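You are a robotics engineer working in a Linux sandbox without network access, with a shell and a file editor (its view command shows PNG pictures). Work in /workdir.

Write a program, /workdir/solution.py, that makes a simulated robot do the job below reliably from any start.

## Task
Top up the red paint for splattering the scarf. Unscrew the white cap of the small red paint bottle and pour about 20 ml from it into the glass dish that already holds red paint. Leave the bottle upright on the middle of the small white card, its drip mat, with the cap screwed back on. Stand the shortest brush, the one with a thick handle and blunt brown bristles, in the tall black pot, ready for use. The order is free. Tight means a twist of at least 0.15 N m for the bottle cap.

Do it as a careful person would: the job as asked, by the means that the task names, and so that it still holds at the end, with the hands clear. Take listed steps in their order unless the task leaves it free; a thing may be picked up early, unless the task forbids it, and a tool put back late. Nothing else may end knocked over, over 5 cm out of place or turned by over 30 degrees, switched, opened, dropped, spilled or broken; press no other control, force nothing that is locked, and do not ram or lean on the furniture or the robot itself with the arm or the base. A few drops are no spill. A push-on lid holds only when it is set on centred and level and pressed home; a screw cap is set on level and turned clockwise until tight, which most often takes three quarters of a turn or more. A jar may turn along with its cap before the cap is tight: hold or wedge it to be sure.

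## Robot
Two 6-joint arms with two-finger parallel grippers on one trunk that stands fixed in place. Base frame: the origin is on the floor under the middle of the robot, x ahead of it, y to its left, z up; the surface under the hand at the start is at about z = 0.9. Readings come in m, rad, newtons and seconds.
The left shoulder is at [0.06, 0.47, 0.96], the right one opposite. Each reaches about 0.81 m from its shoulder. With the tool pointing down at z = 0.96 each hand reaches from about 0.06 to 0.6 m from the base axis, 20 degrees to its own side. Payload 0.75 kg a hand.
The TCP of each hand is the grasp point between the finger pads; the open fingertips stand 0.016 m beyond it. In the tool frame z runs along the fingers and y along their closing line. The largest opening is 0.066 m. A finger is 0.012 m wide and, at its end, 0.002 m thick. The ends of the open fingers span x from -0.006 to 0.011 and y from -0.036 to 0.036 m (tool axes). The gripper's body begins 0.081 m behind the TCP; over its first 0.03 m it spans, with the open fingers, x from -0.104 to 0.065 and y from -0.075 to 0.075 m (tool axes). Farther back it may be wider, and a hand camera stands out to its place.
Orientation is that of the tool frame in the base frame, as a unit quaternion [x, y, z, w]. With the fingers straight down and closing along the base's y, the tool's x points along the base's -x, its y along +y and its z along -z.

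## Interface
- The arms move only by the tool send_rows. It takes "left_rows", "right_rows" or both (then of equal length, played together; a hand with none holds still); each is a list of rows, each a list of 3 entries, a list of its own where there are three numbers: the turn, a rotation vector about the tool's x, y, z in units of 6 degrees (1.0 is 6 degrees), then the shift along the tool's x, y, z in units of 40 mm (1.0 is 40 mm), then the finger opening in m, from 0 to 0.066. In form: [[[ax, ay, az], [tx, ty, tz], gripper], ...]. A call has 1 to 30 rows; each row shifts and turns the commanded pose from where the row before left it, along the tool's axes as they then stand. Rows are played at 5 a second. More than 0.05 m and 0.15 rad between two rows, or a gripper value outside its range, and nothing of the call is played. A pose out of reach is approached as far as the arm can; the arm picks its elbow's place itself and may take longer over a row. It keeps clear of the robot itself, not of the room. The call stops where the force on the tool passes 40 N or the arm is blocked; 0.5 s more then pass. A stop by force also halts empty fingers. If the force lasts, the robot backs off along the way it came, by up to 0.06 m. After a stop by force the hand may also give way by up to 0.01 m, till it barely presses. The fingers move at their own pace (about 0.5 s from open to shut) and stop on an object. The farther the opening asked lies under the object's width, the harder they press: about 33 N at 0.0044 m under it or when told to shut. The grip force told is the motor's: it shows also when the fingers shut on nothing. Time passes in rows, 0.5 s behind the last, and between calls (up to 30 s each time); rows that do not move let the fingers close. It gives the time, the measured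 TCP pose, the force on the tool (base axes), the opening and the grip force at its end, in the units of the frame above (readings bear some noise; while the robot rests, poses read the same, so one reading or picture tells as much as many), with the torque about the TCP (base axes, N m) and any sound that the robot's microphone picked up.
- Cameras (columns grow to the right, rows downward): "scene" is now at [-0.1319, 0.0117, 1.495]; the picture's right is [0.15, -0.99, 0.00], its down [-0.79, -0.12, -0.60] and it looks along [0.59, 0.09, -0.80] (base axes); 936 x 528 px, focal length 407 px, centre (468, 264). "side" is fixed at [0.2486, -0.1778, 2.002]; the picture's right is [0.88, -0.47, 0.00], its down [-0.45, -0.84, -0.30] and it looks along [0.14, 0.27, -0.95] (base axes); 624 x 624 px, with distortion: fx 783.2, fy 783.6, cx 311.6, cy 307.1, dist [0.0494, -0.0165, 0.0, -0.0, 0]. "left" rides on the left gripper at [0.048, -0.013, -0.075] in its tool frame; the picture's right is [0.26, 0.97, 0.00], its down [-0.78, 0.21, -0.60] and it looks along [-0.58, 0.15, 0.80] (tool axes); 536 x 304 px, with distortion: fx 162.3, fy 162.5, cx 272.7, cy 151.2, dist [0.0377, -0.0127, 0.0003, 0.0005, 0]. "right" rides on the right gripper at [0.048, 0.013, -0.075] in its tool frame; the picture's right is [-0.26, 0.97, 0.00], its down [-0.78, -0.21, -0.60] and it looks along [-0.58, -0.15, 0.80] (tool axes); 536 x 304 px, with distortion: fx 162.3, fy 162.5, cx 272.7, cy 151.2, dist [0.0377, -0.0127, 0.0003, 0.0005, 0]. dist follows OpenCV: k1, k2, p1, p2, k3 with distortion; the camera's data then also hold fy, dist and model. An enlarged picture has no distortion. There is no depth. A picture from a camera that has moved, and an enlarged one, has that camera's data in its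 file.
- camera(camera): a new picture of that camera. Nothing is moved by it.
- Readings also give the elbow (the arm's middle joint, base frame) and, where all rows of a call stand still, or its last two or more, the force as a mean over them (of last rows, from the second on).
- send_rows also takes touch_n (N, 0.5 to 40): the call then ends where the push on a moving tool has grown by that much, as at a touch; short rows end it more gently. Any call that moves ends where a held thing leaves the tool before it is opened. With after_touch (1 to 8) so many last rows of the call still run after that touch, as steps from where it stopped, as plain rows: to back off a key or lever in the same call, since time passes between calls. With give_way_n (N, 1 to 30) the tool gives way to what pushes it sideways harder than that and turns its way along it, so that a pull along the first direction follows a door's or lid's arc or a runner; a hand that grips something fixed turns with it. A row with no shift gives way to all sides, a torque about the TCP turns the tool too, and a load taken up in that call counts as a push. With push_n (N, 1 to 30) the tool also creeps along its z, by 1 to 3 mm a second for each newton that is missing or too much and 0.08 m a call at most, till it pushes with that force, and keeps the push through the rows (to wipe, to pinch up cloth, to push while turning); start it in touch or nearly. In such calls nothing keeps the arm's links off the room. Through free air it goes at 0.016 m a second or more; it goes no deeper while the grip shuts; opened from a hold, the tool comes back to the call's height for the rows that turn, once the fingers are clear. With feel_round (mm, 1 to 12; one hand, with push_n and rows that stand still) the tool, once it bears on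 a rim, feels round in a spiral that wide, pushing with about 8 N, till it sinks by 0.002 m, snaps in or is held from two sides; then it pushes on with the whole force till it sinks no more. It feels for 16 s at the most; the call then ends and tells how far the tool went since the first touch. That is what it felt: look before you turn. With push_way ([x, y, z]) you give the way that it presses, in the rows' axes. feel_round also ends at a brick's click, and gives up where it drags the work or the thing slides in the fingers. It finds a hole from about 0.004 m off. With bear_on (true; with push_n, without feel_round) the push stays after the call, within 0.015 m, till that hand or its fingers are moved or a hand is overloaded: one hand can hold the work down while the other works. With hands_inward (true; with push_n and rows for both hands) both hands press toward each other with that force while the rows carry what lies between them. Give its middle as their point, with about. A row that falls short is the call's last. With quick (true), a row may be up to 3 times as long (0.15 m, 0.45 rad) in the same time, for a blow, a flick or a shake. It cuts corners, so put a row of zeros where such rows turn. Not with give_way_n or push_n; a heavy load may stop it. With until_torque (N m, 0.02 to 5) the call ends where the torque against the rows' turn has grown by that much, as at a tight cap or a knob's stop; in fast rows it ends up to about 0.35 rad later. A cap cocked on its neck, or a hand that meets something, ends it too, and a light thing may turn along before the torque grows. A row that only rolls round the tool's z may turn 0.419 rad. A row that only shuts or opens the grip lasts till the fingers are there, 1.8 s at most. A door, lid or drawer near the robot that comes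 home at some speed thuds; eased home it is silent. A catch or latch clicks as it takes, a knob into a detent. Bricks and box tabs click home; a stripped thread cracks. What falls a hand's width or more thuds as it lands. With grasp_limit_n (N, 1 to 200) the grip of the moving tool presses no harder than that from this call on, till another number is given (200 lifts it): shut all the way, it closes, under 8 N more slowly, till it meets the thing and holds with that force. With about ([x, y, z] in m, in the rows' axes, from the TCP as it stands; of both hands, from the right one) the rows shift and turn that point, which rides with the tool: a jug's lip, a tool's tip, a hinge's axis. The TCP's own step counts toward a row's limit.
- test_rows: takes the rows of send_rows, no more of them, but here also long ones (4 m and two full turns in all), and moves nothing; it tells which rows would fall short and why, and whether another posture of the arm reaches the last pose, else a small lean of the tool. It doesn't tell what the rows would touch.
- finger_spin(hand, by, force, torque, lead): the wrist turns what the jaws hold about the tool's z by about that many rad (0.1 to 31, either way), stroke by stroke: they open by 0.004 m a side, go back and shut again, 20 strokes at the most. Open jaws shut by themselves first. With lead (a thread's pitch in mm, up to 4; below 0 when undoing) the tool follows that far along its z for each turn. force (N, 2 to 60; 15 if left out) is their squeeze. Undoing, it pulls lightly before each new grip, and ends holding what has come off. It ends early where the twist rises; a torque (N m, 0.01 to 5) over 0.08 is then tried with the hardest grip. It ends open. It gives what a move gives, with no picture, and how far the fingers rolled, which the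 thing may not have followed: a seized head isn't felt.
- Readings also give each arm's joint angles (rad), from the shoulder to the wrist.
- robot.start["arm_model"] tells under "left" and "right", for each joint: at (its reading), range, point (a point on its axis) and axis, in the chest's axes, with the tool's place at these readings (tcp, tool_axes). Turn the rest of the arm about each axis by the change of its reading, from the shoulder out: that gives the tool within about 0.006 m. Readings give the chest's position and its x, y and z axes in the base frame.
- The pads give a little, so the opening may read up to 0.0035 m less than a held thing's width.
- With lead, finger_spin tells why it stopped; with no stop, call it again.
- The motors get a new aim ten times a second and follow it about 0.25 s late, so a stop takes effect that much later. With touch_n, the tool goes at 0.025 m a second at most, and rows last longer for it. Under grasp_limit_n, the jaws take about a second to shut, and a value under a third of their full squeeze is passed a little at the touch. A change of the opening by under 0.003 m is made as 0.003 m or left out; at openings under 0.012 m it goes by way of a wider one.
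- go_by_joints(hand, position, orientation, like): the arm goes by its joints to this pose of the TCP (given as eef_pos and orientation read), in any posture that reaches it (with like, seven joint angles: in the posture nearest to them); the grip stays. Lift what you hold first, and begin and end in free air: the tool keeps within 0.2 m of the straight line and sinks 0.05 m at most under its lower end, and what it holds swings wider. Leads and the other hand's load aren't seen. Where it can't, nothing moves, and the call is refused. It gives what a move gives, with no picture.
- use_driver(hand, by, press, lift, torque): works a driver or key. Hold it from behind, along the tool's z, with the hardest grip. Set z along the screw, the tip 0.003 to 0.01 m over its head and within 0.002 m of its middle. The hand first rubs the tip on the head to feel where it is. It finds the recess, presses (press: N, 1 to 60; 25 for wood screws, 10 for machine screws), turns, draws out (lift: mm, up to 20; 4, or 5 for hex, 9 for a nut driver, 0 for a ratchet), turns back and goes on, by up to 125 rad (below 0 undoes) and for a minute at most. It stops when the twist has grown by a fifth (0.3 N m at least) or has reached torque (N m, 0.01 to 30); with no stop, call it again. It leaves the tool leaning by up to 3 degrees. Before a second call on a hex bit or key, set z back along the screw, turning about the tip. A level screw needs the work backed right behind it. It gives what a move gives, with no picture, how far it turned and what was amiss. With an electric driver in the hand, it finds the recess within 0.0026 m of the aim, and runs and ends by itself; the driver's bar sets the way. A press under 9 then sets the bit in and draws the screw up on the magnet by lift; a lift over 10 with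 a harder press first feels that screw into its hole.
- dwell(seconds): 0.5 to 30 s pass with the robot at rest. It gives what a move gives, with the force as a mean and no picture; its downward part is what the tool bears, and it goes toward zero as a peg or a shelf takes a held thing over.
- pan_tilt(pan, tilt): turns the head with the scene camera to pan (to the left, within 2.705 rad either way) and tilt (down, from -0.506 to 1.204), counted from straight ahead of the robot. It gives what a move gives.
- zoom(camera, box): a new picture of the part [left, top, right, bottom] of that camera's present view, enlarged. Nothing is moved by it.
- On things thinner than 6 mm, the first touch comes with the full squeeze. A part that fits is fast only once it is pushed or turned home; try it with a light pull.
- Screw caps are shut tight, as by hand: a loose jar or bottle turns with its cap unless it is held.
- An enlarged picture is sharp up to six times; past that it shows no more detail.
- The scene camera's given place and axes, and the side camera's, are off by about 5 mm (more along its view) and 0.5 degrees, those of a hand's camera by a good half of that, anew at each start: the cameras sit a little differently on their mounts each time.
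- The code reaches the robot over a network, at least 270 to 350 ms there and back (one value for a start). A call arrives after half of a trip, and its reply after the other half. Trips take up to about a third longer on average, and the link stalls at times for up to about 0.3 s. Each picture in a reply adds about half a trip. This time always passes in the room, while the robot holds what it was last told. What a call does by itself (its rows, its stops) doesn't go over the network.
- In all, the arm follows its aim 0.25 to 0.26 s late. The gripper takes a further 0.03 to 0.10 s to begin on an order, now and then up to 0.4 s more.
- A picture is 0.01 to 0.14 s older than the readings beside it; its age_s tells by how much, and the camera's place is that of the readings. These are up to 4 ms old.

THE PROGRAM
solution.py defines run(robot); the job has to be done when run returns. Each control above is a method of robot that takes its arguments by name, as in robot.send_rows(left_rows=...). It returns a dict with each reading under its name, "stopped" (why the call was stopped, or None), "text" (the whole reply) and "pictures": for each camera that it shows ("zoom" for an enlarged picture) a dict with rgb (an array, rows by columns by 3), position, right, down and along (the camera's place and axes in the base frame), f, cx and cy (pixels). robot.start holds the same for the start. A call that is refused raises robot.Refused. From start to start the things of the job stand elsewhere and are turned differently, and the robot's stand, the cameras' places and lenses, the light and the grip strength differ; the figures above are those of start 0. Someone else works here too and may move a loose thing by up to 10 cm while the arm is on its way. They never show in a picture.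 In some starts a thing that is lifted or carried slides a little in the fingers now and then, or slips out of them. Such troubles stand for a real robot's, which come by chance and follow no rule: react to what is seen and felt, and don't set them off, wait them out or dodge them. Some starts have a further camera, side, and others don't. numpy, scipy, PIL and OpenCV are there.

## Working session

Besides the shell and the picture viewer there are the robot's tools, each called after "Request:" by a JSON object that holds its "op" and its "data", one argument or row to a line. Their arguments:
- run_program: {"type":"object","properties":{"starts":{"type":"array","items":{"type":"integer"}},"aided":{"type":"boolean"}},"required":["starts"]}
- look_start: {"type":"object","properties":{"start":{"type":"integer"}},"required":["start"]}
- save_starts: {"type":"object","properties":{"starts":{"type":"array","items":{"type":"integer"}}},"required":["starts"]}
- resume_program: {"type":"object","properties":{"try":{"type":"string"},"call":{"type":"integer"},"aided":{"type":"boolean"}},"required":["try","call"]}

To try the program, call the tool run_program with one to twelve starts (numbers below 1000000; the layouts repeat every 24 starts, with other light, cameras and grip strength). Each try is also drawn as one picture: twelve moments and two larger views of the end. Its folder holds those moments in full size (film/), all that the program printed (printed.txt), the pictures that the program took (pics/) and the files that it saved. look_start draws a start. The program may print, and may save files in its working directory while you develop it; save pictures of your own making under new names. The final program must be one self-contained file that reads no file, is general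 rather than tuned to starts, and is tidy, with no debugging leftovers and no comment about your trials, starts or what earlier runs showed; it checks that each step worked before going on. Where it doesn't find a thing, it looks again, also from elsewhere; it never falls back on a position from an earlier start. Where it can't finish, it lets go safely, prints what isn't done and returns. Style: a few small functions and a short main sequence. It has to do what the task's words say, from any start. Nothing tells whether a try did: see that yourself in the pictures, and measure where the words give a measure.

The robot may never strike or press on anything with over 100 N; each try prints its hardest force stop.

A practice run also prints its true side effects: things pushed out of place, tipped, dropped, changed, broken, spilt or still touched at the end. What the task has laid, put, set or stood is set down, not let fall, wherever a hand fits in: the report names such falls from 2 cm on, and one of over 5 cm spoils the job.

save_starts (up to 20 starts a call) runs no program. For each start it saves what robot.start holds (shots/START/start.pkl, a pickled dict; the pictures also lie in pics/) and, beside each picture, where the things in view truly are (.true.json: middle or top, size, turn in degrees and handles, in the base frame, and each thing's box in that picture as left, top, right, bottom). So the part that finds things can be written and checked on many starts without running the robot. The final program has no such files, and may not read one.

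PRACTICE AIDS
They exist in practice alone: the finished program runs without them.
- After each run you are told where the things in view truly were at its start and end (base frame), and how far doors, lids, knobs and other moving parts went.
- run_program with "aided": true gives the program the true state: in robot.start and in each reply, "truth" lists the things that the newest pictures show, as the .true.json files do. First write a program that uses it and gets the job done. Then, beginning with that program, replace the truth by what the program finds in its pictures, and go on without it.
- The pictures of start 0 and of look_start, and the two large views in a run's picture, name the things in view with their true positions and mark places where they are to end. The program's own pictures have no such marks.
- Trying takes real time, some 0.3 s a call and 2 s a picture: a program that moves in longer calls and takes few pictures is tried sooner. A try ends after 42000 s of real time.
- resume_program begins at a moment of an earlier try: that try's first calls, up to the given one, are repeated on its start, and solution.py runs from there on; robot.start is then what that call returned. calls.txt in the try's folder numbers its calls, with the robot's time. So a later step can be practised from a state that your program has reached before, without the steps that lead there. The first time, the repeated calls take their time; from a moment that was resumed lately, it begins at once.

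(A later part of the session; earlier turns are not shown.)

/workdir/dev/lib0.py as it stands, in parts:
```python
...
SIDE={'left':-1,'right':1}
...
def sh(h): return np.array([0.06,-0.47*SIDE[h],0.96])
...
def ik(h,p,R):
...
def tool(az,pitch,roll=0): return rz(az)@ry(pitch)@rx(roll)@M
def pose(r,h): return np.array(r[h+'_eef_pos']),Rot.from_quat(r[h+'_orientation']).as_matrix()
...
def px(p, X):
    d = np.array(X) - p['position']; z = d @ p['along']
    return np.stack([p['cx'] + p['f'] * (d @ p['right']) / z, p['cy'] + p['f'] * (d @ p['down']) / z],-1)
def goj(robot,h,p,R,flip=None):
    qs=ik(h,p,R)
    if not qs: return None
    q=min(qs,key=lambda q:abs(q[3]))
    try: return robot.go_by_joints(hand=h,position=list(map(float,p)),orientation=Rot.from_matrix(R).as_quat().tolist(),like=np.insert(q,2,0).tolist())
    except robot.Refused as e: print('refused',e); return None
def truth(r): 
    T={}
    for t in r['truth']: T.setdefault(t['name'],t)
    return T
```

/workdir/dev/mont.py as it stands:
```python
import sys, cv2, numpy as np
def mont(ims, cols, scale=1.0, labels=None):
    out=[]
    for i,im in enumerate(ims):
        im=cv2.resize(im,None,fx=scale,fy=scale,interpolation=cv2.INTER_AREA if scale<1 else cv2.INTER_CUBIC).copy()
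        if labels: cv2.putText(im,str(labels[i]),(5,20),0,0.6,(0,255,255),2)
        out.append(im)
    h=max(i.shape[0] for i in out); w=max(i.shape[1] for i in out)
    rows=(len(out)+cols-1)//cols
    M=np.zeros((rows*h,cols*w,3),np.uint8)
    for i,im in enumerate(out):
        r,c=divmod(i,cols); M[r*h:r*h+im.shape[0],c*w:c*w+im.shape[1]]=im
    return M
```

```bash
cd /workdir; echo $PYTHONPATH; python3 dev/e1.py runs/005_start2 runs/005_start18
```

```text
left (0.12, 1.08, 90, 0, 0) 144 188 q [ 0.9   0.42  0.94 -0.    1.81  0.  ] dTCP [-7.6 -2.4  4. ] dR [-3.6  1.5 -1.7] tool [ 3.4 -1.9  1.8]
left (0.12, 1.08, 90, 0, 0) 142 188 q [ 0.9   0.42  0.93 -0.    1.81  0.  ] dTCP [-7.6 -2.4  4.1] dR [-3.6  1.5 -1.7] tool [ 3.4 -1.9  1.8]
left (0.12, 1.08, 90, 0, 40) 93 152 q [ 0.9   0.42  0.93  0.    1.8  -0.7 ] dTCP [-6.6  0.4  3.6] dR [-3.6  1.4 -1.7] tool [ 1.3 -3.6  1.8]
left (0.12, 1.08, 90, 0, -40) 111 226 q [0.9  0.42 0.93 0.   1.8  0.7 ] dTCP [-7.  -4.7  3.7] dR [-3.6  1.5 -1.7] tool [3.8 0.7 1.8]
left (0.12, 1.08, 90, 0, 0) 142 188 q [0.9  0.42 0.93 0.   1.8  0.  ] dTCP [-7.9 -2.6  3.8] dR [-3.6  1.5 -1.7] tool [ 3.4 -1.8  1.8]
left (0.2, 1.08, 90, 0, 0) 135 197 q [0.9  0.14 1.38 0.   1.67 0.  ] dTCP [-9.4 -4.1  3.5] dR [-3.7  1.4 -1.1] tool [ 3.3 -2.   1.3]
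left (0.08, 1.06, 70, 0, 0) 137 176 q [ 0.9   0.28  1.26 -0.    1.28  0.  ] dTCP [-7.4 -1.5  4.5] dR [-3.2  0.8 -1. ] tool [ 2.8 -2.   0.1]
left (0.1, 1.08, 60, 0, 90) 100 146 q [ 0.9   0.13  1.48 -0.    1.05 -1.57] dTCP [-4.5  1.8  4.5] dR [-2.7  0.1 -0.2] tool [-2.1 -1.7 -0.7]
left (0.1, 1.08, 60, 0, -90) 162 186 q [0.9  0.13 1.48 0.   1.05 1.57] dTCP [-3.9 -4.5  7.7] dR [-2.9  0.6 -0.6] tool [ 1.9  2.3 -0.5]
left (0.12, 1.1, 45, 20, 150) 115 146 q [ 1.04 -0.04  1.72 -0.47  0.84 -1.93] dTCP [-3.3  3.   2.8] dR [-1.9  1.  -0.5] tool [-1.7 -0.8 -1.1]
left (0.12, 1.1, 45, -20, -150) 89 152 q [ 0.76 -0.04  1.72  0.47  0.83  1.92] dTCP [ 2.7 -1.1 12.9] dR [-3.  -0.4  0.7] tool [ 1.5  2.5 -0.8]
left (0.12, 1.08, 90, 0, 0) 145 188 q [0.9  0.42 0.94 0.   1.8  0.  ] dTCP [-7.8 -2.1  3.6] dR [-3.6  1.4 -1.7] tool [ 3.4 -1.9  1.8]
right (0.12, 1.08, 90, 0, 0) 169 226 q [ 0.92  0.5   0.81 -0.    1.86  0.  ] dTCP [ 1.3  1.8 -3.6] dR [-1.4 -1.2 -0.1] tool [1.8 0.4 0.1]
right (0.12, 1.08, 90, 0, 0) 172 226 q [ 0.92  0.5   0.81 -0.    1.86  0.  ] dTCP [ 1.3  1.9 -3.6] dR [-1.4 -1.2 -0.1] tool [1.8 0.4 0.2]
right (0.12, 1.08, 90, 0, 40) 68 208 q [ 0.92  0.5   0.8  -0.    1.86  0.7 ] dTCP [-1.5  7.  -7.3] dR [-2.6 -2.8 -0.6] tool [ 3.1 -2.1  0.7]
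right (0.12, 1.08, 90, 0, -40) 129 206 q [ 0.92  0.5   0.8  -0.    1.85 -0.69] dTCP [ 0.2  1.6 -4.3] dR [-1.4 -1.7 -0.1] tool [1.6 1.4 0.1]
right (0.12, 1.08, 90, 0, 0) 179 226 q [ 0.92  0.5   0.8  -0.    1.85 -0.01] dTCP [ 1.4  2.2 -3.7] dR [-1.4 -1.2 -0.1] tool [1.9 0.4 0.1]
right (0.2, 1.08, 90, 0, 0) 165 226 q [ 0.92  0.19  1.3  -0.    1.68 -0.  ] dTCP [ 3.4  4.2 -9. ] dR [-1.2 -1.6  0.2] tool [ 2.   0.1 -0.1]
right (0.08, 1.06, 70, 0, 0) 180 209 q [ 0.92  0.34  1.17  0.    1.31 -0.  ] dTCP [ 1.8  2.9 -4. ] dR [-1.3 -1.2  0.2] tool [ 1.6  0.3 -0.8]
right (0.1, 1.08, 60, 0, 90) 137 179 q [0.92 0.19 1.4  0.   1.07 1.56] dTCP [ 2.7  3.6 -3.4] dR [-1.3 -1.1  0.4] tool [ 0.4 -1.3 -1.1]
right (0.1, 1.08, 60, 0, -90) 155 176 q [ 0.92  0.18  1.41 -0.    1.07 -1.57] dTCP [ 0.8  2.  -5.8] dR [-0.9 -1.5  0.3] tool [ 0.2  1.4 -1.1]
right (0.12, 1.1, 45, 20, 150) 85 162 q [0.79 0.02 1.66 0.46 0.84 1.93] dTCP [-2.1  7.  -6. ] dR [-2.2 -1.9  0.2] tool [-0.7 -2.2 -1.8]
right (0.12, 1.1, 45, -20, -150) 169 197 q [ 1.05  0.01  1.66 -0.45  0.84 -1.94] dTCP [ 1.6  2.1 -3.2] dR [-0.5 -1.6  0.6] tool [ 0.   1.2 -1.3]
right (0.12, 1.08, 90, 0, 0) 177 226 q [ 0.92  0.5   0.8  -0.    1.86 -0.01] dTCP [ 1.3  2.3 -3.9] dR [-1.4 -1.3 -0.1] tool [1.9 0.4 0.2]
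left (0.12, 1.08, 90, 0, 0) 139 195 q [0.9  0.42 0.94 0.   1.8  0.  ] dTCP [-1.5 -1.6  1.3] dR [-1.4 -1.   2.4] tool [ 0.2 -1.7 -2.4]
left (0.12, 1.08, 90, 0, 0) 133 195 q [0.9  0.42 0.94 0.   1.8  0.  ] dTCP [-1.4 -2.   1.3] dR [-1.3 -0.9  2.4] tool [ 0.2 -1.6 -2.4]
left (0.12, 1.08, 90, 0, 40) 101 161 q [ 0.9   0.42  0.93  0.    1.81 -0.69] dTCP [-1.4 -1.2  1.3] dR [-1.5 -0.7  2.4] tool [-0.7 -1.5 -2.4]
left (0.12, 1.08, 90, 0, -40) 102 226 q [0.9  0.43 0.93 0.   1.81 0.69] dTCP [-1.4 -2.4  1. ] dR [-1.1 -1.1  2.5] tool [ 0.9 -1.3 -2.5]
left (0.12, 1.08, 90, 0, 0) 134 195 q [0.9  0.43 0.93 0.   1.81 0.  ] dTCP [-1.5 -1.9  1.3] dR [-1.3 -0.9  2.4] tool [ 0.1 -1.6 -2.4]
left (0.2, 1.08, 90, 0, 0) 135 204 q [ 0.9   0.13  1.38 -0.    1.67  0.  ] dTCP [-1.8 -2.4  1. ] dR [-1.3 -1.   2.5] tool [ 0.1 -1.6 -2.5]
left (0.08, 1.06, 70, 0, 0) 144 179 q [0.9  0.28 1.25 0.   1.28 0.  ] dTCP [-1.6 -1.2  2.3] dR [-1.8 -0.3  2.2] tool [ 0.2 -1.6 -2.4]
left (0.1, 1.08, 60, 0, 90) 101 146 q [ 0.9   0.13  1.48 -0.    1.05 -1.57] dTCP [-2.3 -1.4  2.4] dR [-1.7  0.2  2.3] tool [-1.2  0.  -2.6]
left (0.1, 1.08, 60, 0, -90) 166 185 q [0.9  0.13 1.48 0.   1.05 1.57] dTCP [-1.7 -2.3  3.1] dR [-1.4 -0.2  2.3] tool [ 1.2 -0.5 -2.4]
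left (0.12, 1.1, 45, 20, 150) 110 146 q [ 1.04 -0.04  1.72 -0.47  0.83 -1.92] dTCP [-3.3 -1.4  2.5] dR [-2.2  0.4  1.4] tool [-0.9  0.4 -2.5]
left (0.12, 1.1, 45, -20, -150) 97 149 q [ 0.76 -0.04  1.72  0.46  0.83  1.92] dTCP [-0.7 -1.3  2.8] dR [-0.7  0.5  2.5] tool [ 1.3 -0.1 -2.3]
left (0.12, 1.08, 90, 0, 0) 138 195 q [0.9  0.42 0.93 0.   1.8  0.  ] dTCP [-1.4 -1.7  1.5] dR [-1.4 -0.9  2.4] tool [ 0.2 -1.6 -2.4]
right (0.12, 1.08, 90, 0, 0) 173 226 q [0.92 0.5  0.8  0.   1.86 0.01] dTCP [ 1.9 -2.9 -3.9] dR [-0.5  1.1  0.1] tool [-0.6  1.1 -0.1]
right (0.12, 1.08, 90, 0, 0) 176 226 q [0.92 0.5  0.8  0.   1.86 0.01] dTCP [ 1.8 -2.9 -3.8] dR [-0.6  1.1  0.1] tool [-0.6  1.1 -0.1]
right (0.12, 1.08, 90, 0, 40) 85 209 q [0.92 0.51 0.8  0.   1.86 0.7 ] dTCP [-2.   0.7 -7.9] dR [-1.5 -0.4 -0.5] tool [ 1.5 -0.   0.5]
right (0.12, 1.08, 90, 0, -40) 102 206 q [ 0.92  0.51  0.79 -0.    1.86 -0.7 ] dTCP [-1.4 -0.4 -3.5] dR [-1.   0.1  0.1] tool [-0.1  1.  -0.1]
right (0.12, 1.08, 90, 0, 0) 177 226 q [ 0.92  0.51  0.79  0.    1.86 -0.  ] dTCP [ 2.1 -2.8 -3.8] dR [-0.5  1.1  0.1] tool [-0.6  1.1 -0.1]
right (0.2, 1.08, 90, 0, 0) 166 226 q [ 0.92  0.2   1.3  -0.    1.69 -0.  ] dTCP [ 2.7 -0.4 -7.6] dR [-0.3  0.9 -0.1] tool [-0.5  0.8  0.1]
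right (0.08, 1.06, 70, 0, 0) 183 217 q [ 0.92  0.34  1.16  0.    1.31 -0.  ] dTCP [ 2.5 -1.9 -5.2] dR [-0.5  1.2 -0.1] tool [-0.6  1.1  0.3]
right (0.1, 1.08, 60, 0, 90) 135 178 q [0.92 0.19 1.41 0.   1.06 1.56] dTCP [ 1.3 -2.3 -6.3] dR [-0.9  1.1 -0.4] tool [1.3 0.1 0.5]
right (0.1, 1.08, 60, 0, -90) 156 176 q [ 0.92  0.19  1.41 -0.    1.07 -1.57] dTCP [ 1.  -0.3 -6.5] dR [-0.3  1.4 -0.2] tool [-1.1 -0.7  0.6]
right (0.12, 1.1, 45, 20, 150) 84 151 q [0.78 0.02 1.66 0.47 0.84 1.92] dTCP [-2.  -0.7 -9.4] dR [ 0.   0.6 -0.3] tool [0.3 0.  0.6]
right (0.12, 1.1, 45, -20, -150) 156 178 q [ 1.06  0.02  1.66 -0.46  0.84 -1.93] dTCP [ 2.6 -2.6 -8.2] dR [-0.6  1.2 -0.6] tool [-0.9 -1.   0.6]
right (0.12, 1.08, 90, 0, 0) 162 226 q [ 0.92  0.5   0.8  -0.    1.86 -0.  ] dTCP [ 1.8 -2.7 -4.2] dR [-0.5  1.1  0.1] tool [-0.6  1.1 -0.1]
```

View /workdir/dev/m.png

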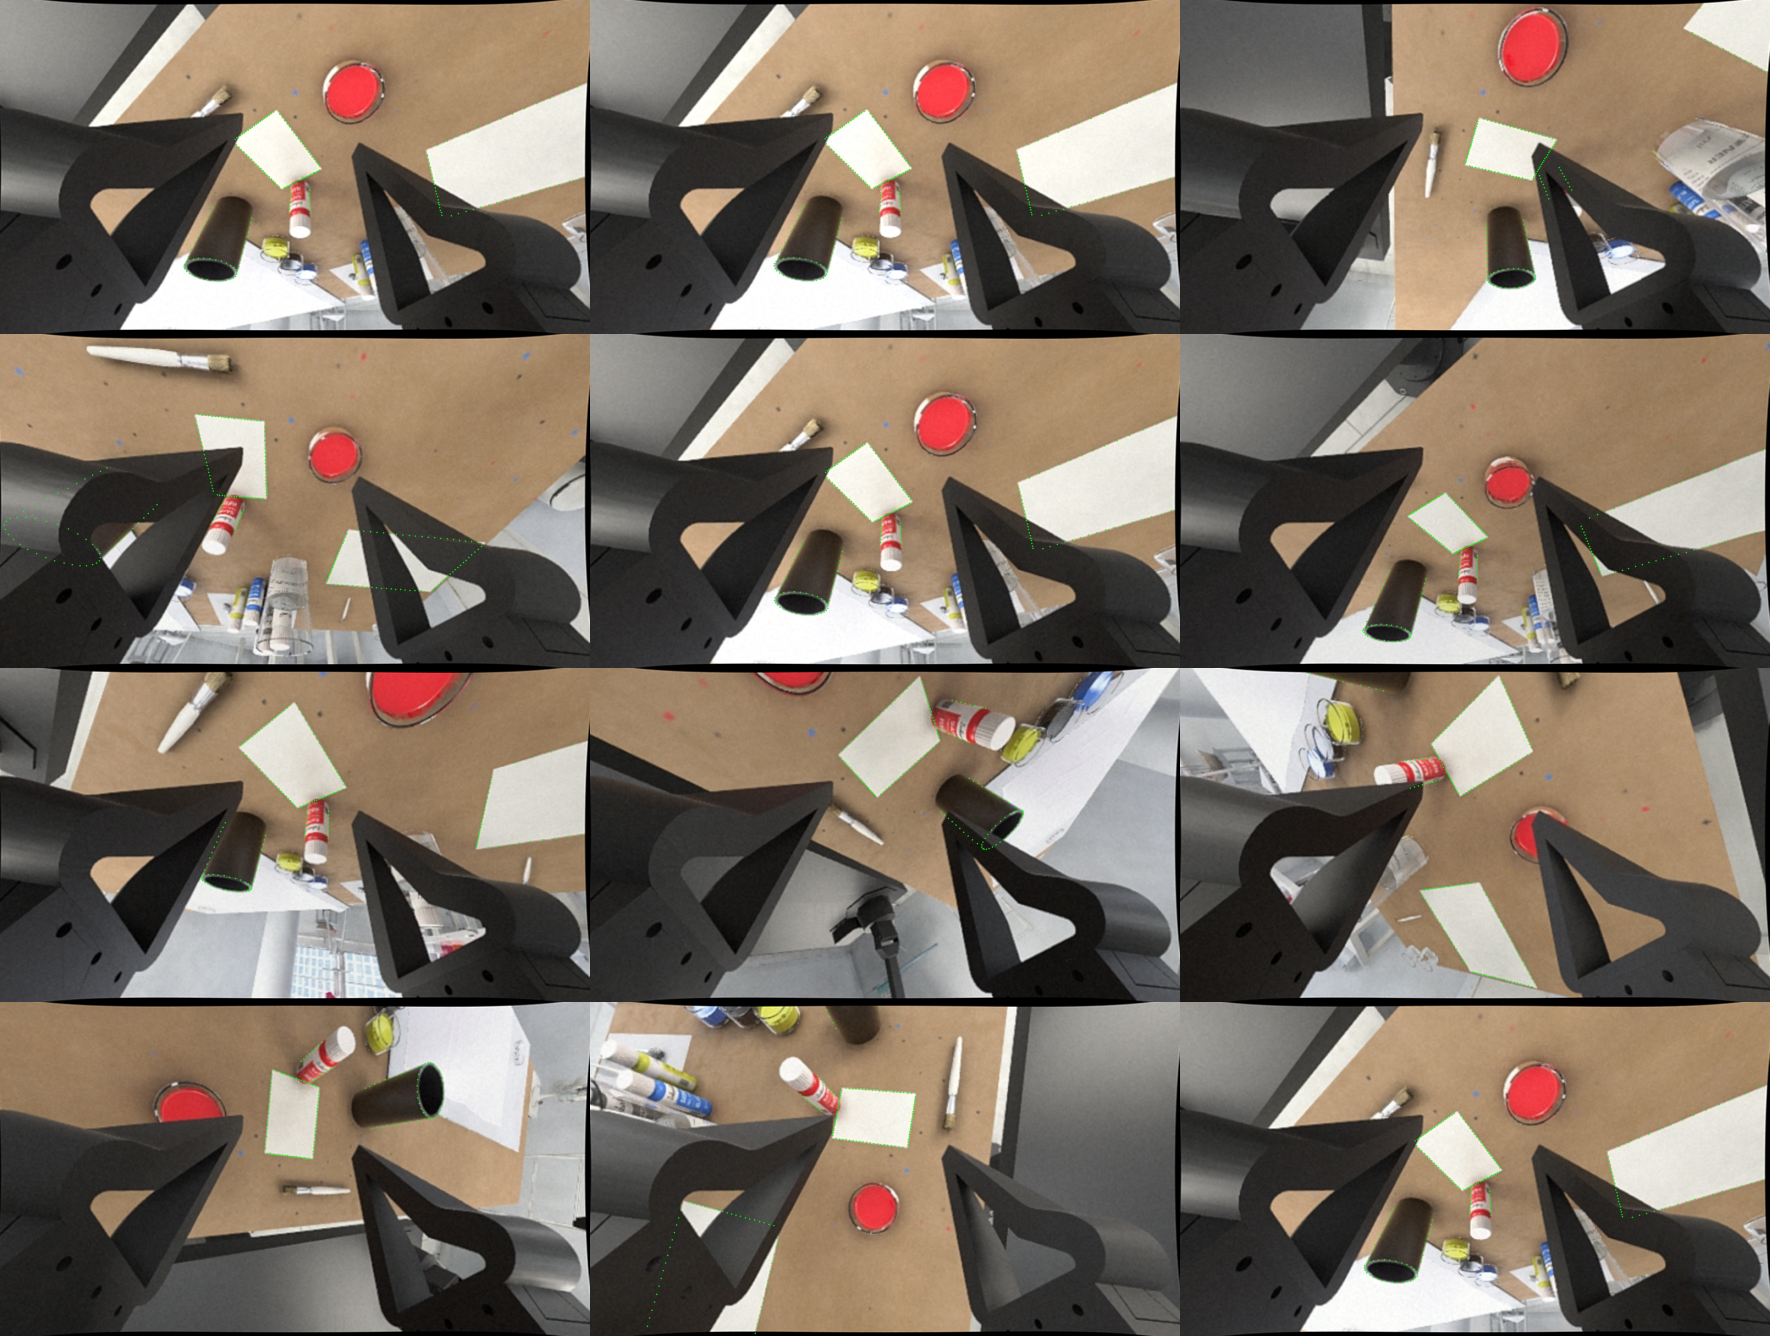

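```bash
cd /workdir; cat > solution.py <<'E'
import sys; sys.path.insert(0,'/workdir/dev')
from lib0 import *
def run(robot):
    log=[]; h='left'
    robot.pan_tilt(pan=0.3,tilt=0.5)
    sc=robot.camera(camera='scene')['pictures']['scene']
    P=np.array([0.42,0.1,1.17]); v=P-sc['position']; v/=np.linalg.norm(v)
    z=np.cross(v,[0,0,1]); z/=np.linalg.norm(z); u=np.cross(z,v)
    for name,R,g in [('side',np.stack([-u,np.cross(z,-u),z],1),0.066),('side',np.stack([-u,np.cross(z,-u),z],1),0.0),('top',np.stack([v,np.cross(z,v),z],1),0.066),('top',np.stack([v,np.cross(z,v),z],1),0.03),('bottom',np.stack([-v,np.cross(z,-v),z],1),0.066)]:
        r=goj(robot,h,P,R)
        if r is None: print('no',name); continue
        r=robot.send_rows(left_rows=[[[0,0,0],[0,0,0],g]]*4)
        p,Rr=pose(r,h); c=px(sc,p-0.08*Rr[:,2])
        pic=robot.zoom(camera='scene',box=[int(c[0]-120),int(c[1]-75),int(c[0]+120),int(c[1]+75)])['pictures']['zoom']
        log.append(dict(name=name,r={k:v for k,v in r.items() if k!='pictures'},pic=pic))
    pickle.dump(log,open('log.pkl','wb'))
E
```

```text
(no output)
```

Request:
{"op": "run_program", "data": {
  "starts": [18]
}}

```text
start 18: the program ran to its end; ended at 27 s after 17 calls; force stops 0; side effects: none; picture: runs/006_start18/film.png
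truly, at the start (base frame, m): paint bottle middle [0.501, 0.0, 0.948], turned -90.0 degrees; red paint dish middle [0.392, 0.15, 0.918], turned 113.0 degrees; blank gift card middle [0.425, 0.01, 0.9], turned 0.0 degrees; stencil brush middle [0.306, -0.052, 0.907], turned 90.0 degrees; brush pot middle [0.478, -0.153, 0.962], turned 17.0 degrees
truly, at the end (base frame, m): paint bottle middle [0.501, 0.0, 0.948], turned -90.0 degrees; red paint dish middle [0.392, 0.15, 0.918], turned 113.0 degrees; blank gift card middle [0.425, 0.01, 0.9], turned 0.0 degrees; stencil brush middle [0.306, -0.052, 0.907], turned 90.0 degrees; brush pot middle [0.478, -0.153, 0.962], turned 17.0 degrees; bottle cap middle [0.502, 0.0, 0.988], turned -90.0 degrees; water glass middle [0.674, 0.105, 0.98], turned -90.0 degrees; bottle cap middle [0.756, 0.097, 1.026], turned -120.0 degrees; bottle cap middle [0.762, 0.029, 0.988], turned -70.0 degrees; medium bottle middle [0.756, 0.097, 0.968], turned -120.0 degrees; bottle cap middle [0.8, 0.062, 1.026], turned -82.0 degrees; paint bottle middle [0.762, 0.029, 0.947], turned -70.0 degrees; yellow paint dish middle [0.631, -0.162, 0.918], turned 70.0 degrees; paint bottle middle [0.8, 0.062, 0.968], turned -82.0 degrees; test sheet middle [0.66, 0.36, 0.9], its own corners [[0.56, 0.512, 0.9], [0.55, 0.215, 0.9], [0.76, 0.208, 0.9], [0.77, 0.505, 0.902]], 100% lying open
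```

```bash
cd /workdir; cat > dev/e2.py <<'E'
from lib0 import *
from mont import mont
import glob
L=pickle.load(open(glob.glob('runs/006*/log.pkl')[0],'rb')); vs=[]
for l in L:
    if l['name']=='side' and l['r']['left_opening']<0.01: pass
    p,R=pose(l['r'],'left'); pic=l['pic']
    a=0 if l['name']=='side' else 1
    zs=np.arange(-.26,.04,.00033); xs=np.arange(-.115,.09,.00033)
    Z,X=np.meshgrid(zs,xs); W=p+Z[...,None]*R[:,2]+X[...,None]*R[:,a]
    U=px(pic,W).astype(np.float32); v=cv2.remap((255*(pic['rgb'][...,::-1]/255.)**.55).astype(np.uint8),U[...,0],U[...,1],1)
    for z in range(-26,4,2):
        i=int((z/100+.26)/.00033); cv2.line(v,(i,0),(i,700),(0,200,0),1); cv2.putText(v,str(z*10),(i+2,12),0,.45,(0,0,255),1)
    for x in range(-10,9,2):
        i=int((x/100+.115)/.00033); cv2.line(v,(0,i),(950,i),(0,200,0),1); cv2.putText(v,str(x*10),(2,i-2),0,.45,(0,0,255),1)
    vs.append(v); print(l['name'],l['r']['left_opening'])
cv2.imwrite('dev/m.png',mont(vs[1:5],2,1))
E
python3 dev/e2.py
```

```text
side 0.0661
side 0.0
top 0.0658
top 0.03
bottom 0.0658
```

View /workdir/dev/m.png

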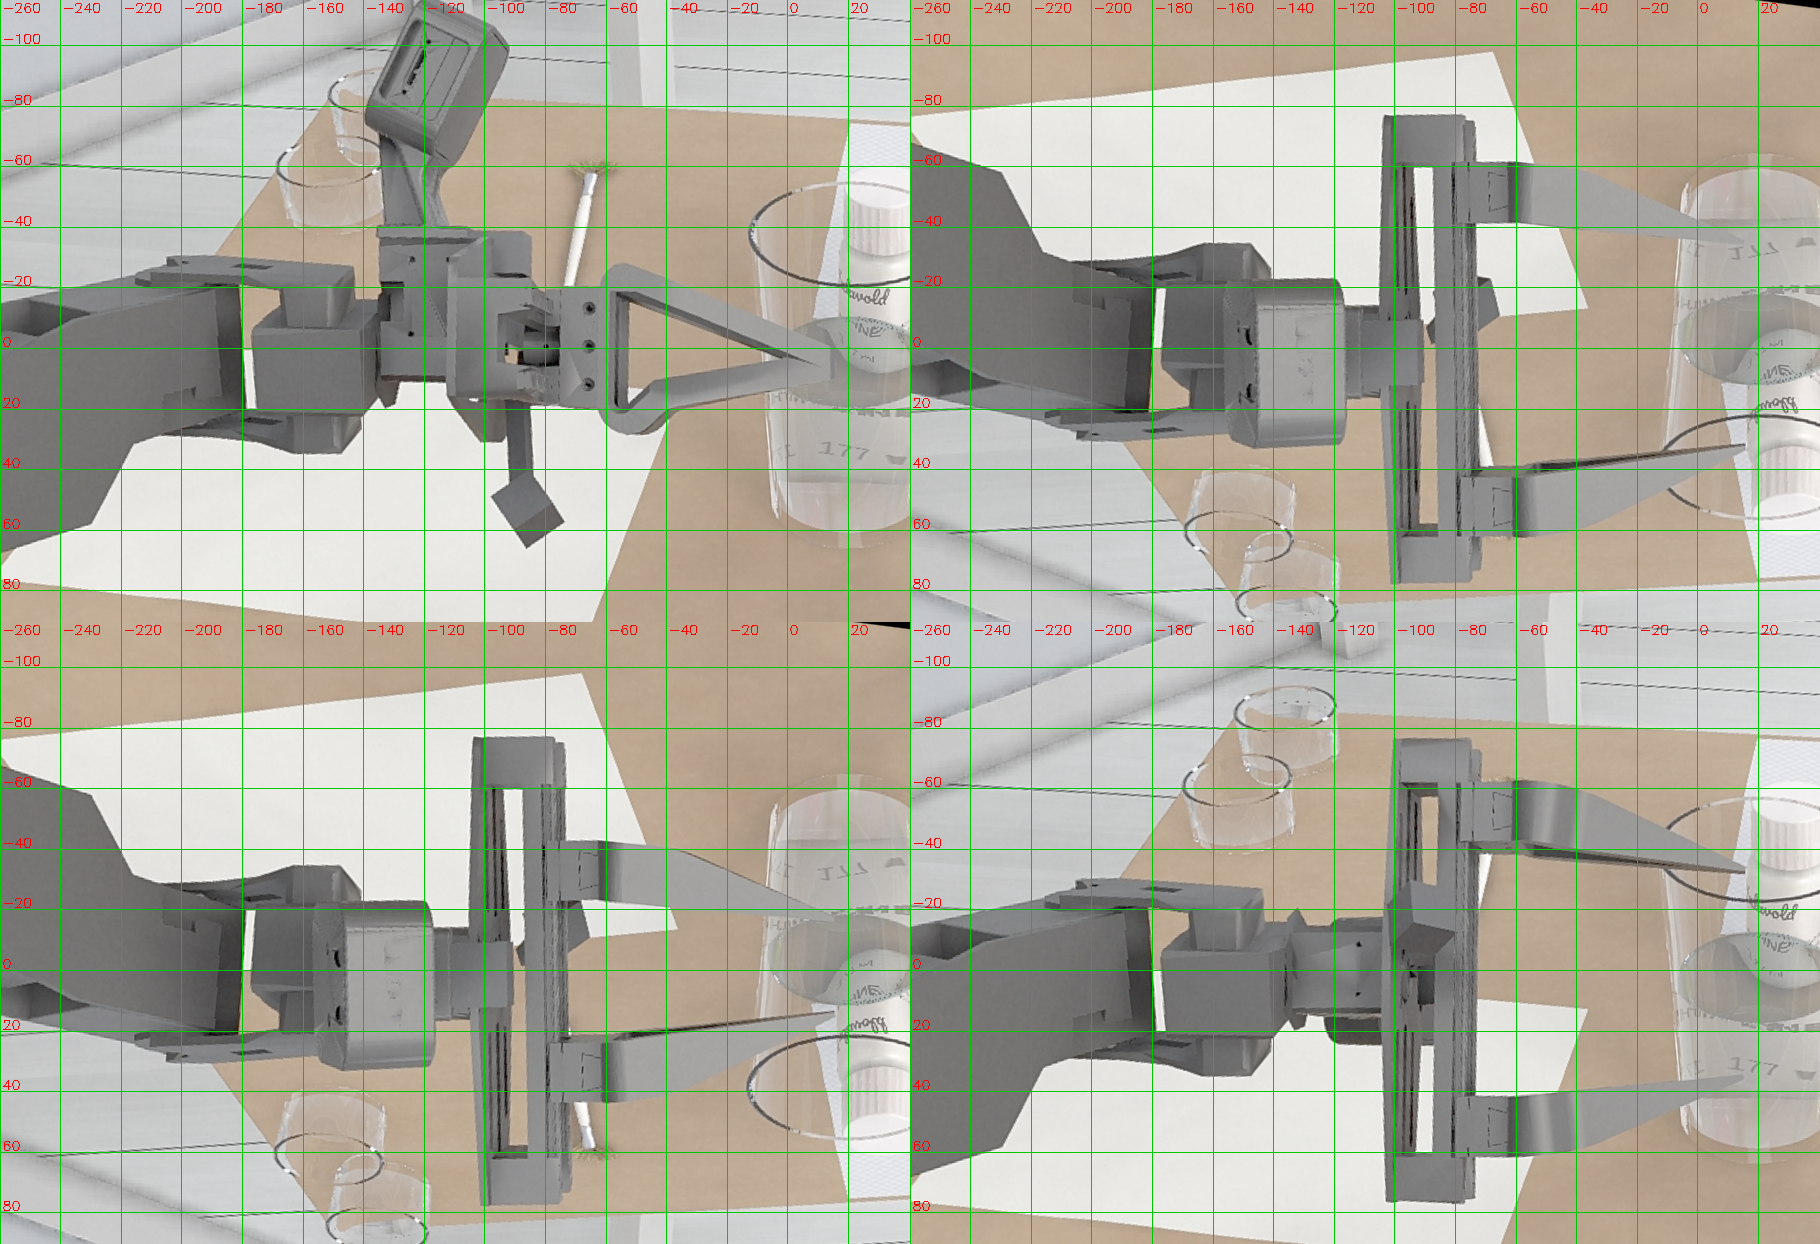

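```bash
cd /workdir; cat > solution.py <<'E'
import sys; sys.path.insert(0,'/workdir/dev')
from lib0 import *
PTS=np.array([[0,0,.016],[.066,0,-.086],[-.112,0,-.118],[-.1,0,-.093],[0,.078,-.08],[0,-.078,-.08],[.035,0,-.2],[-.035,0,-.2]])
def strip(r): return {k:v for k,v in r.items() if k not in('pictures','text')}
def run(robot):
    r=robot.start; T=truth(r)
    log=dict(start=strip(r),pics0=r['pictures'],hand=[],zoom={})
    mount={}
    for h in ('left','right'):
        p,R=pose(r,h); pic=r['pictures'][h]
        mount[h]=(R.T@(pic['position']-p),R.T@np.stack([pic['right'],pic['down'],pic['along']],1))
    for h in ('left','right'):
        goj(robot,h,np.array([0.25,-0.5*SIDE[h],1.16]),tool(0,np.pi/2))
    robot.pan_tilt(pan=0,tilt=0.75)
    r=robot.camera(camera='scene'); sc=log['wide']=r['pictures']['scene']; T=truth(r); log['T']=T
    c=np.array(T['blank gift card']['centre'])
    w=sc['f']*.6; u,v=px(sc,[.47,-.03,.92])
    log['mid']=robot.zoom(camera='scene',box=[int(u-w),int(v-w*.564),int(u+w),int(v+w*.564)])['pictures']['zoom']
    for n in ['paint bottle', 'red paint dish', 'stencil brush', 'brush pot','blank gift card']:
        u, v = px(sc, T[n]['centre']); w=48
        log['zoom'][n]=robot.zoom(camera='scene', box=[int(u - w), int(v - w), int(u + w), int(v + w)])['pictures']['zoom']
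    rng=np.random.default_rng(int(sc['f']*10))
    things=np.array([T[n]['centre'] for n in ['paint bottle', 'red paint dish', 'brush pot','blank gift card']])
    for h in ('left','right'):
        n=0
        while n<10:
            p=np.array([rng.uniform(.22,.5),rng.uniform(-.3,.3),rng.uniform(1.06,1.2)]); d=p-sh(h)
            R=tool(np.arctan2(d[1],d[0])+rng.uniform(-.7,.7),rng.uniform(.3,1.7),rng.uniform(-3,3))
            qs=[q for q in ik(h,p,R) if q[4]>.25 and abs(q[3])<1.4]
            if not qs or (p+PTS@R.T)[:,2].min()<1.075: continue
            X=((things-p)@R-mount[h][0])@mount[h][1]; U=X[:,:2]/X[:,2:]
            ok=(X[:,2]>0)&(abs(U[:,0])<1.3)&(U[:,1]>-.75)&(U[:,1]<.8)&((U[:,1]<-.4)|(abs(U[:,0])<.2+.25*(U[:,1]+.4)))
            if not ok[3] or ok.sum()<3 or X[3,2]>.33: continue
            r=goj(robot,h,p,R)
            if r is None: continue
            r=robot.dwell(seconds=0.5); n+=1
            log['hand'].append(dict(h=h,r=strip(r),pic=robot.camera(camera=h)['pictures'][h],want=(p,R)))
        goj(robot,h,np.array([0.25,-0.5*SIDE[h],1.16]),tool(0,np.pi/2))
    pickle.dump(log,open('log.pkl','wb'))
E
```

```text
(no output)
```

Request:
{"op": "run_program", "data": {
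  "starts": [0,1,4,5,9,10,11,14,17,19,21,22],
  "aided": true
}}

```text
start 0: the program ran to its end; ended at 100 s after 72 calls; force stops 0; side effects: none; picture: runs/007_start0/film.png
truly, at the start (base frame, m): paint bottle middle [0.501, 0.1, 0.948], turned -90.0 degrees; red paint dish middle [0.494, 0.255, 0.918], turned 154.0 degrees; blank gift card middle [0.425, 0.11, 0.9], turned 0.0 degrees; stencil brush middle [0.272, 0.103, 0.907], turned 101.0 degrees; brush pot middle [0.448, -0.097, 0.962], turned -63.0 degrees; bottle cap middle [0.502, 0.1, 0.988], turned -90.0 degrees
truly, at the end (base frame, m): paint bottle middle [0.501, 0.1, 0.948], turned -90.0 degrees; red paint dish middle [0.494, 0.255, 0.918], turned 154.0 degrees; blank gift card middle [0.425, 0.11, 0.9], turned 0.0 degrees; stencil brush middle [0.272, 0.103, 0.907], turned 101.0 degrees; brush pot middle [0.385, -0.165, 0.962], turned -63.0 degrees

start 1: the program ran to its end; ended at 108 s after 72 calls; force stops 0; side effects: none; picture: runs/007_start1/film.png
truly, at the start (base frame, m): paint bottle middle [0.501, -0.1, 0.948], turned -90.0 degrees; red paint dish middle [0.369, 0.02, 0.918], turned -17.0 degrees; blank gift card middle [0.425, -0.09, 0.9], turned 0.0 degrees; stencil brush middle [0.336, -0.234, 0.907], turned -80.0 degrees; brush pot middle [0.443, -0.308, 0.962], turned 169.0 degrees; bottle cap middle [0.502, -0.1, 0.988], turned -90.0 degrees; yellow paint dish middle [0.631, -0.262, 0.918], turned 70.0 degrees
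truly, at the end (base frame, m): paint bottle middle [0.501, -0.1, 0.948], turned -90.0 degrees; red paint dish middle [0.369, 0.02, 0.918], turned -17.0 degrees; blank gift card middle [0.425, -0.09, 0.9], turned 0.0 degrees; stencil brush middle [0.336, -0.234, 0.907], turned -80.0 degrees; brush pot middle [0.443, -0.308, 0.962], turned 169.0 degrees

start 4: the program ran to its end; ended at 105 s after 72 calls; force stops 0; side effects: none; picture: runs/007_start4/film.png
truly, at the start (base frame, m): paint bottle middle [0.501, 0.1, 0.948], turned -90.0 degrees; red paint dish middle [0.571, 0.157, 0.918], turned -167.0 degrees; blank gift card middle [0.425, 0.11, 0.9], turned 0.0 degrees; stencil brush middle [0.327, -0.108, 0.907], turned 80.0 degrees; brush pot middle [0.478, -0.041, 0.962], turned -53.0 degrees; bottle cap middle [0.502, 0.1, 0.988], turned -90.0 degrees
truly, at the end (base frame, m): paint bottle middle [0.501, 0.1, 0.948], turned -90.0 degrees; red paint dish middle [0.571, 0.157, 0.918], turned -167.0 degrees; blank gift card middle [0.425, 0.11, 0.9], turned 0.0 degrees; stencil brush middle [0.327, -0.108, 0.907], turned 80.0 degrees; brush pot middle [0.478, -0.041, 0.962], turned -53.0 degrees

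start 5: the program ran to its end; ended at 101 s after 72 calls; force stops 0; side effects: none; picture: runs/007_start5/film.png
truly, at the start (base frame, m): paint bottle middle [0.501, -0.1, 0.948], turned -90.0 degrees; red paint dish middle [0.455, 0.106, 0.918], turned -177.0 degrees; blank gift card middle [0.425, -0.09, 0.9], turned 0.0 degrees; stencil brush middle [0.286, -0.13, 0.907], turned -91.0 degrees; brush pot middle [0.606, -0.131, 0.962], turned 43.0 degrees; bottle cap middle [0.502, -0.1, 0.988], turned -90.0 degrees
truly, at the end (base frame, m): paint bottle middle [0.501, -0.1, 0.948], turned -90.0 degrees; red paint dish middle [0.455, 0.106, 0.918], turned -177.0 degrees; blank gift card middle [0.425, -0.09, 0.9], turned 0.0 degrees; stencil brush middle [0.286, -0.13, 0.907], turned -91.0 degrees; brush pot middle [0.606, -0.131, 0.962], turned 43.0 degrees

start 9: the program ran to its end; ended at 101 s after 73 calls; force stops 0; side effects: none; picture: runs/007_start9/film.png
truly, at the start (base frame, m): paint bottle middle [0.601, -0.15, 0.948], turned -90.0 degrees; red paint dish middle [0.568, 0.05, 0.918], turned -84.0 degrees; blank gift card middle [0.525, -0.14, 0.9], turned 0.0 degrees; stencil brush middle [0.529, -0.193, 0.907], turned -177.0 degrees; brush pot middle [0.583, -0.344, 0.962], turned 6.0 degrees; bottle cap middle [0.602, -0.15, 0.988], turned -90.0 degrees
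truly, at the end (base frame, m): paint bottle middle [0.601, -0.15, 0.948], turned -90.0 degrees; red paint dish middle [0.568, 0.05, 0.918], turned -84.0 degrees; blank gift card middle [0.525, -0.14, 0.9], turned 0.0 degrees; stencil brush middle [0.529, -0.193, 0.907], turned -177.0 degrees; brush pot middle [0.583, -0.344, 0.962], turned 6.0 degrees
refused it found no way there; nothing moved

start 10: the program ran to its end; ended at 107 s after 72 calls; force stops 0; side effects: none; picture: runs/007_start10/film.png
truly, at the start (base frame, m): paint bottle middle [0.501, -0.1, 0.948], turned -90.0 degrees; red paint dish middle [0.414, 0.039, 0.918], turned -77.0 degrees; blank gift card middle [0.425, -0.09, 0.9], turned 0.0 degrees; stencil brush middle [0.313, -0.252, 0.907], turned -16.0 degrees; brush pot middle [0.626, -0.147, 0.962], turned -14.0 degrees; bottle cap middle [0.502, -0.1, 0.988], turned -90.0 degrees
truly, at the end (base frame, m): paint bottle middle [0.501, -0.1, 0.948], turned -90.0 degrees; red paint dish middle [0.414, 0.039, 0.918], turned -77.0 degrees; blank gift card middle [0.425, -0.09, 0.9], turned 0.0 degrees; stencil brush middle [0.313, -0.252, 0.907], turned -16.0 degrees; brush pot middle [0.626, -0.147, 0.962], turned -14.0 degrees

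start 11: the program ran to its end; ended at 99 s after 72 calls; force stops 0; side effects: none; picture: runs/007_start11/film.png
truly, at the start (base frame, m): paint bottle middle [0.501, 0.1, 0.948], turned -90.0 degrees; red paint dish middle [0.366, 0.21, 0.918], turned 168.0 degrees; blank gift card middle [0.425, 0.11, 0.9], turned 0.0 degrees; stencil brush middle [0.316, -0.032, 0.907], turned -43.0 degrees; brush pot middle [0.613, 0.052, 0.962], turned 104.0 degrees; bottle cap middle [0.502, 0.1, 0.988], turned -90.0 degrees
truly, at the end (base frame, m): paint bottle middle [0.501, 0.1, 0.948], turned -90.0 degrees; red paint dish middle [0.366, 0.21, 0.918], turned 168.0 degrees; blank gift card middle [0.425, 0.11, 0.9], turned 0.0 degrees; stencil brush middle [0.316, -0.032, 0.907], turned -43.0 degrees; brush pot middle [0.613, 0.052, 0.962], turned 104.0 degrees

start 14: the program ran to its end; ended at 95 s after 72 calls; force stops 0; side effects: none; picture: runs/007_start14/film.png
truly, at the start (base frame, m): paint bottle middle [0.501, -0.1, 0.948], turned -90.0 degrees; red paint dish middle [0.449, 0.014, 0.918], turned -139.0 degrees; blank gift card middle [0.425, -0.09, 0.9], turned 0.0 degrees; stencil brush middle [0.301, -0.178, 0.907], turned 61.0 degrees; brush pot middle [0.579, -0.113, 0.962], turned 94.0 degrees
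truly, at the end (base frame, m): paint bottle middle [0.501, -0.1, 0.948], turned -90.0 degrees; red paint dish middle [0.449, 0.014, 0.918], turned -139.0 degrees; blank gift card middle [0.425, -0.09, 0.9], turned 0.0 degrees; stencil brush middle [0.301, -0.178, 0.907], turned 61.0 degrees; brush pot middle [0.579, -0.113, 0.962], turned 94.0 degrees

start 17: the program ran to its end; ended at 102 s after 72 calls; force stops 0; side effects: none; picture: runs/007_start17/film.png
truly, at the start (base frame, m): paint bottle middle [0.501, 0.0, 0.948], turned -90.0 degrees; red paint dish middle [0.557, 0.086, 0.918], turned -66.0 degrees; blank gift card middle [0.425, 0.01, 0.9], turned 0.0 degrees; stencil brush middle [0.287, -0.085, 0.907], turned 48.0 degrees; brush pot middle [0.486, -0.121, 0.962], turned -50.0 degrees
truly, at the end (base frame, m): paint bottle middle [0.501, 0.0, 0.948], turned -90.0 degrees; red paint dish middle [0.557, 0.086, 0.918], turned -66.0 degrees; blank gift card middle [0.425, 0.01, 0.9], turned 0.0 degrees; stencil brush middle [0.287, -0.085, 0.907], turned 48.0 degrees; brush pot middle [0.486, -0.121, 0.962], turned -50.0 degrees

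start 19: the program ran to its end; ended at 100 s after 72 calls; force stops 0; side effects: none; picture: runs/007_start19/film.png
truly, at the start (base frame, m): paint bottle middle [0.501, -0.05, 0.948], turned -90.0 degrees; red paint dish middle [0.504, 0.139, 0.918], turned -167.0 degrees; blank gift card middle [0.425, -0.04, 0.9], turned 0.0 degrees; stencil brush middle [0.405, -0.264, 0.907], turned -56.0 degrees; brush pot middle [0.589, -0.057, 0.962], turned -89.0 degrees; bottle cap middle [0.502, -0.05, 0.988], turned -90.0 degrees
truly, at the end (base frame, m): paint bottle middle [0.501, -0.05, 0.948], turned -90.0 degrees; red paint dish middle [0.504, 0.139, 0.918], turned -167.0 degrees; blank gift card middle [0.425, -0.04, 0.9], turned 0.0 degrees; stencil brush middle [0.405, -0.264, 0.907], turned -56.0 degrees; brush pot middle [0.589, -0.057, 0.962], turned -89.0 degrees

start 21: the program ran to its end; ended at 101 s after 72 calls; force stops 0; side effects: none; picture: runs/007_start21/film.png
truly, at the start (base frame, m): paint bottle middle [0.551, -0.05, 0.948], turned -90.0 degrees; red paint dish middle [0.581, 0.053, 0.918], turned 147.0 degrees; blank gift card middle [0.475, -0.04, 0.9], turned 0.0 degrees; stencil brush middle [0.345, -0.165, 0.907], turned -52.0 degrees; brush pot middle [0.649, -0.083, 0.962], turned 124.0 degrees
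truly, at the end (base frame, m): paint bottle middle [0.551, -0.05, 0.948], turned -90.0 degrees; red paint dish middle [0.581, 0.053, 0.918], turned 147.0 degrees; blank gift card middle [0.475, -0.04, 0.9], turned 0.0 degrees; stencil brush middle [0.345, -0.165, 0.907], turned -52.0 degrees; brush pot middle [0.649, -0.083, 0.962], turned 124.0 degrees

start 22: the program ran to its end; ended at 104 s after 72 calls; force stops 0; side effects: none; picture: runs/007_start22/film.png
truly, at the start (base frame, m): paint bottle middle [0.551, -0.1, 0.948], turned -90.0 degrees; red paint dish middle [0.541, 0.099, 0.918], turned -80.0 degrees; blank gift card middle [0.475, -0.09, 0.9], turned 0.0 degrees; stencil brush middle [0.482, -0.237, 0.907], turned -98.0 degrees; brush pot middle [0.575, -0.197, 0.962], turned 75.0 degrees; bottle cap middle [0.552, -0.1, 0.988], turned -90.0 degrees
truly, at the end (base frame, m): paint bottle middle [0.551, -0.1, 0.948], turned -90.0 degrees; red paint dish middle [0.541, 0.099, 0.918], turned -80.0 degrees; blank gift card middle [0.475, -0.09, 0.9], turned 0.0 degrees; stencil brush middle [0.482, -0.237, 0.907], turned -98.0 degrees; brush pot middle [0.575, -0.197, 0.962], turned 75.0 degrees
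```

```bash
cd /workdir; df -h . | tail -1; du -sh runs
```

```text
/dev/vda        252G  2.1G   80G   3% /
521M	runs
```

```bash
cd /workdir; python3 -c "
import sys; sys.path.insert(0,'dev')
from mont import *
import pickle,glob
ims=[]
for s in (0,9,14,21):
    L=pickle.load(open(f'runs/007_start{s}/log.pkl','rb'))
    ims+=[L['wide']['rgb'][...,::-1],L['mid']['rgb'][...,::-1]]
cv2.imwrite('dev/m.png',mont(ims,2,.8))"
```

```text
(no output)
```

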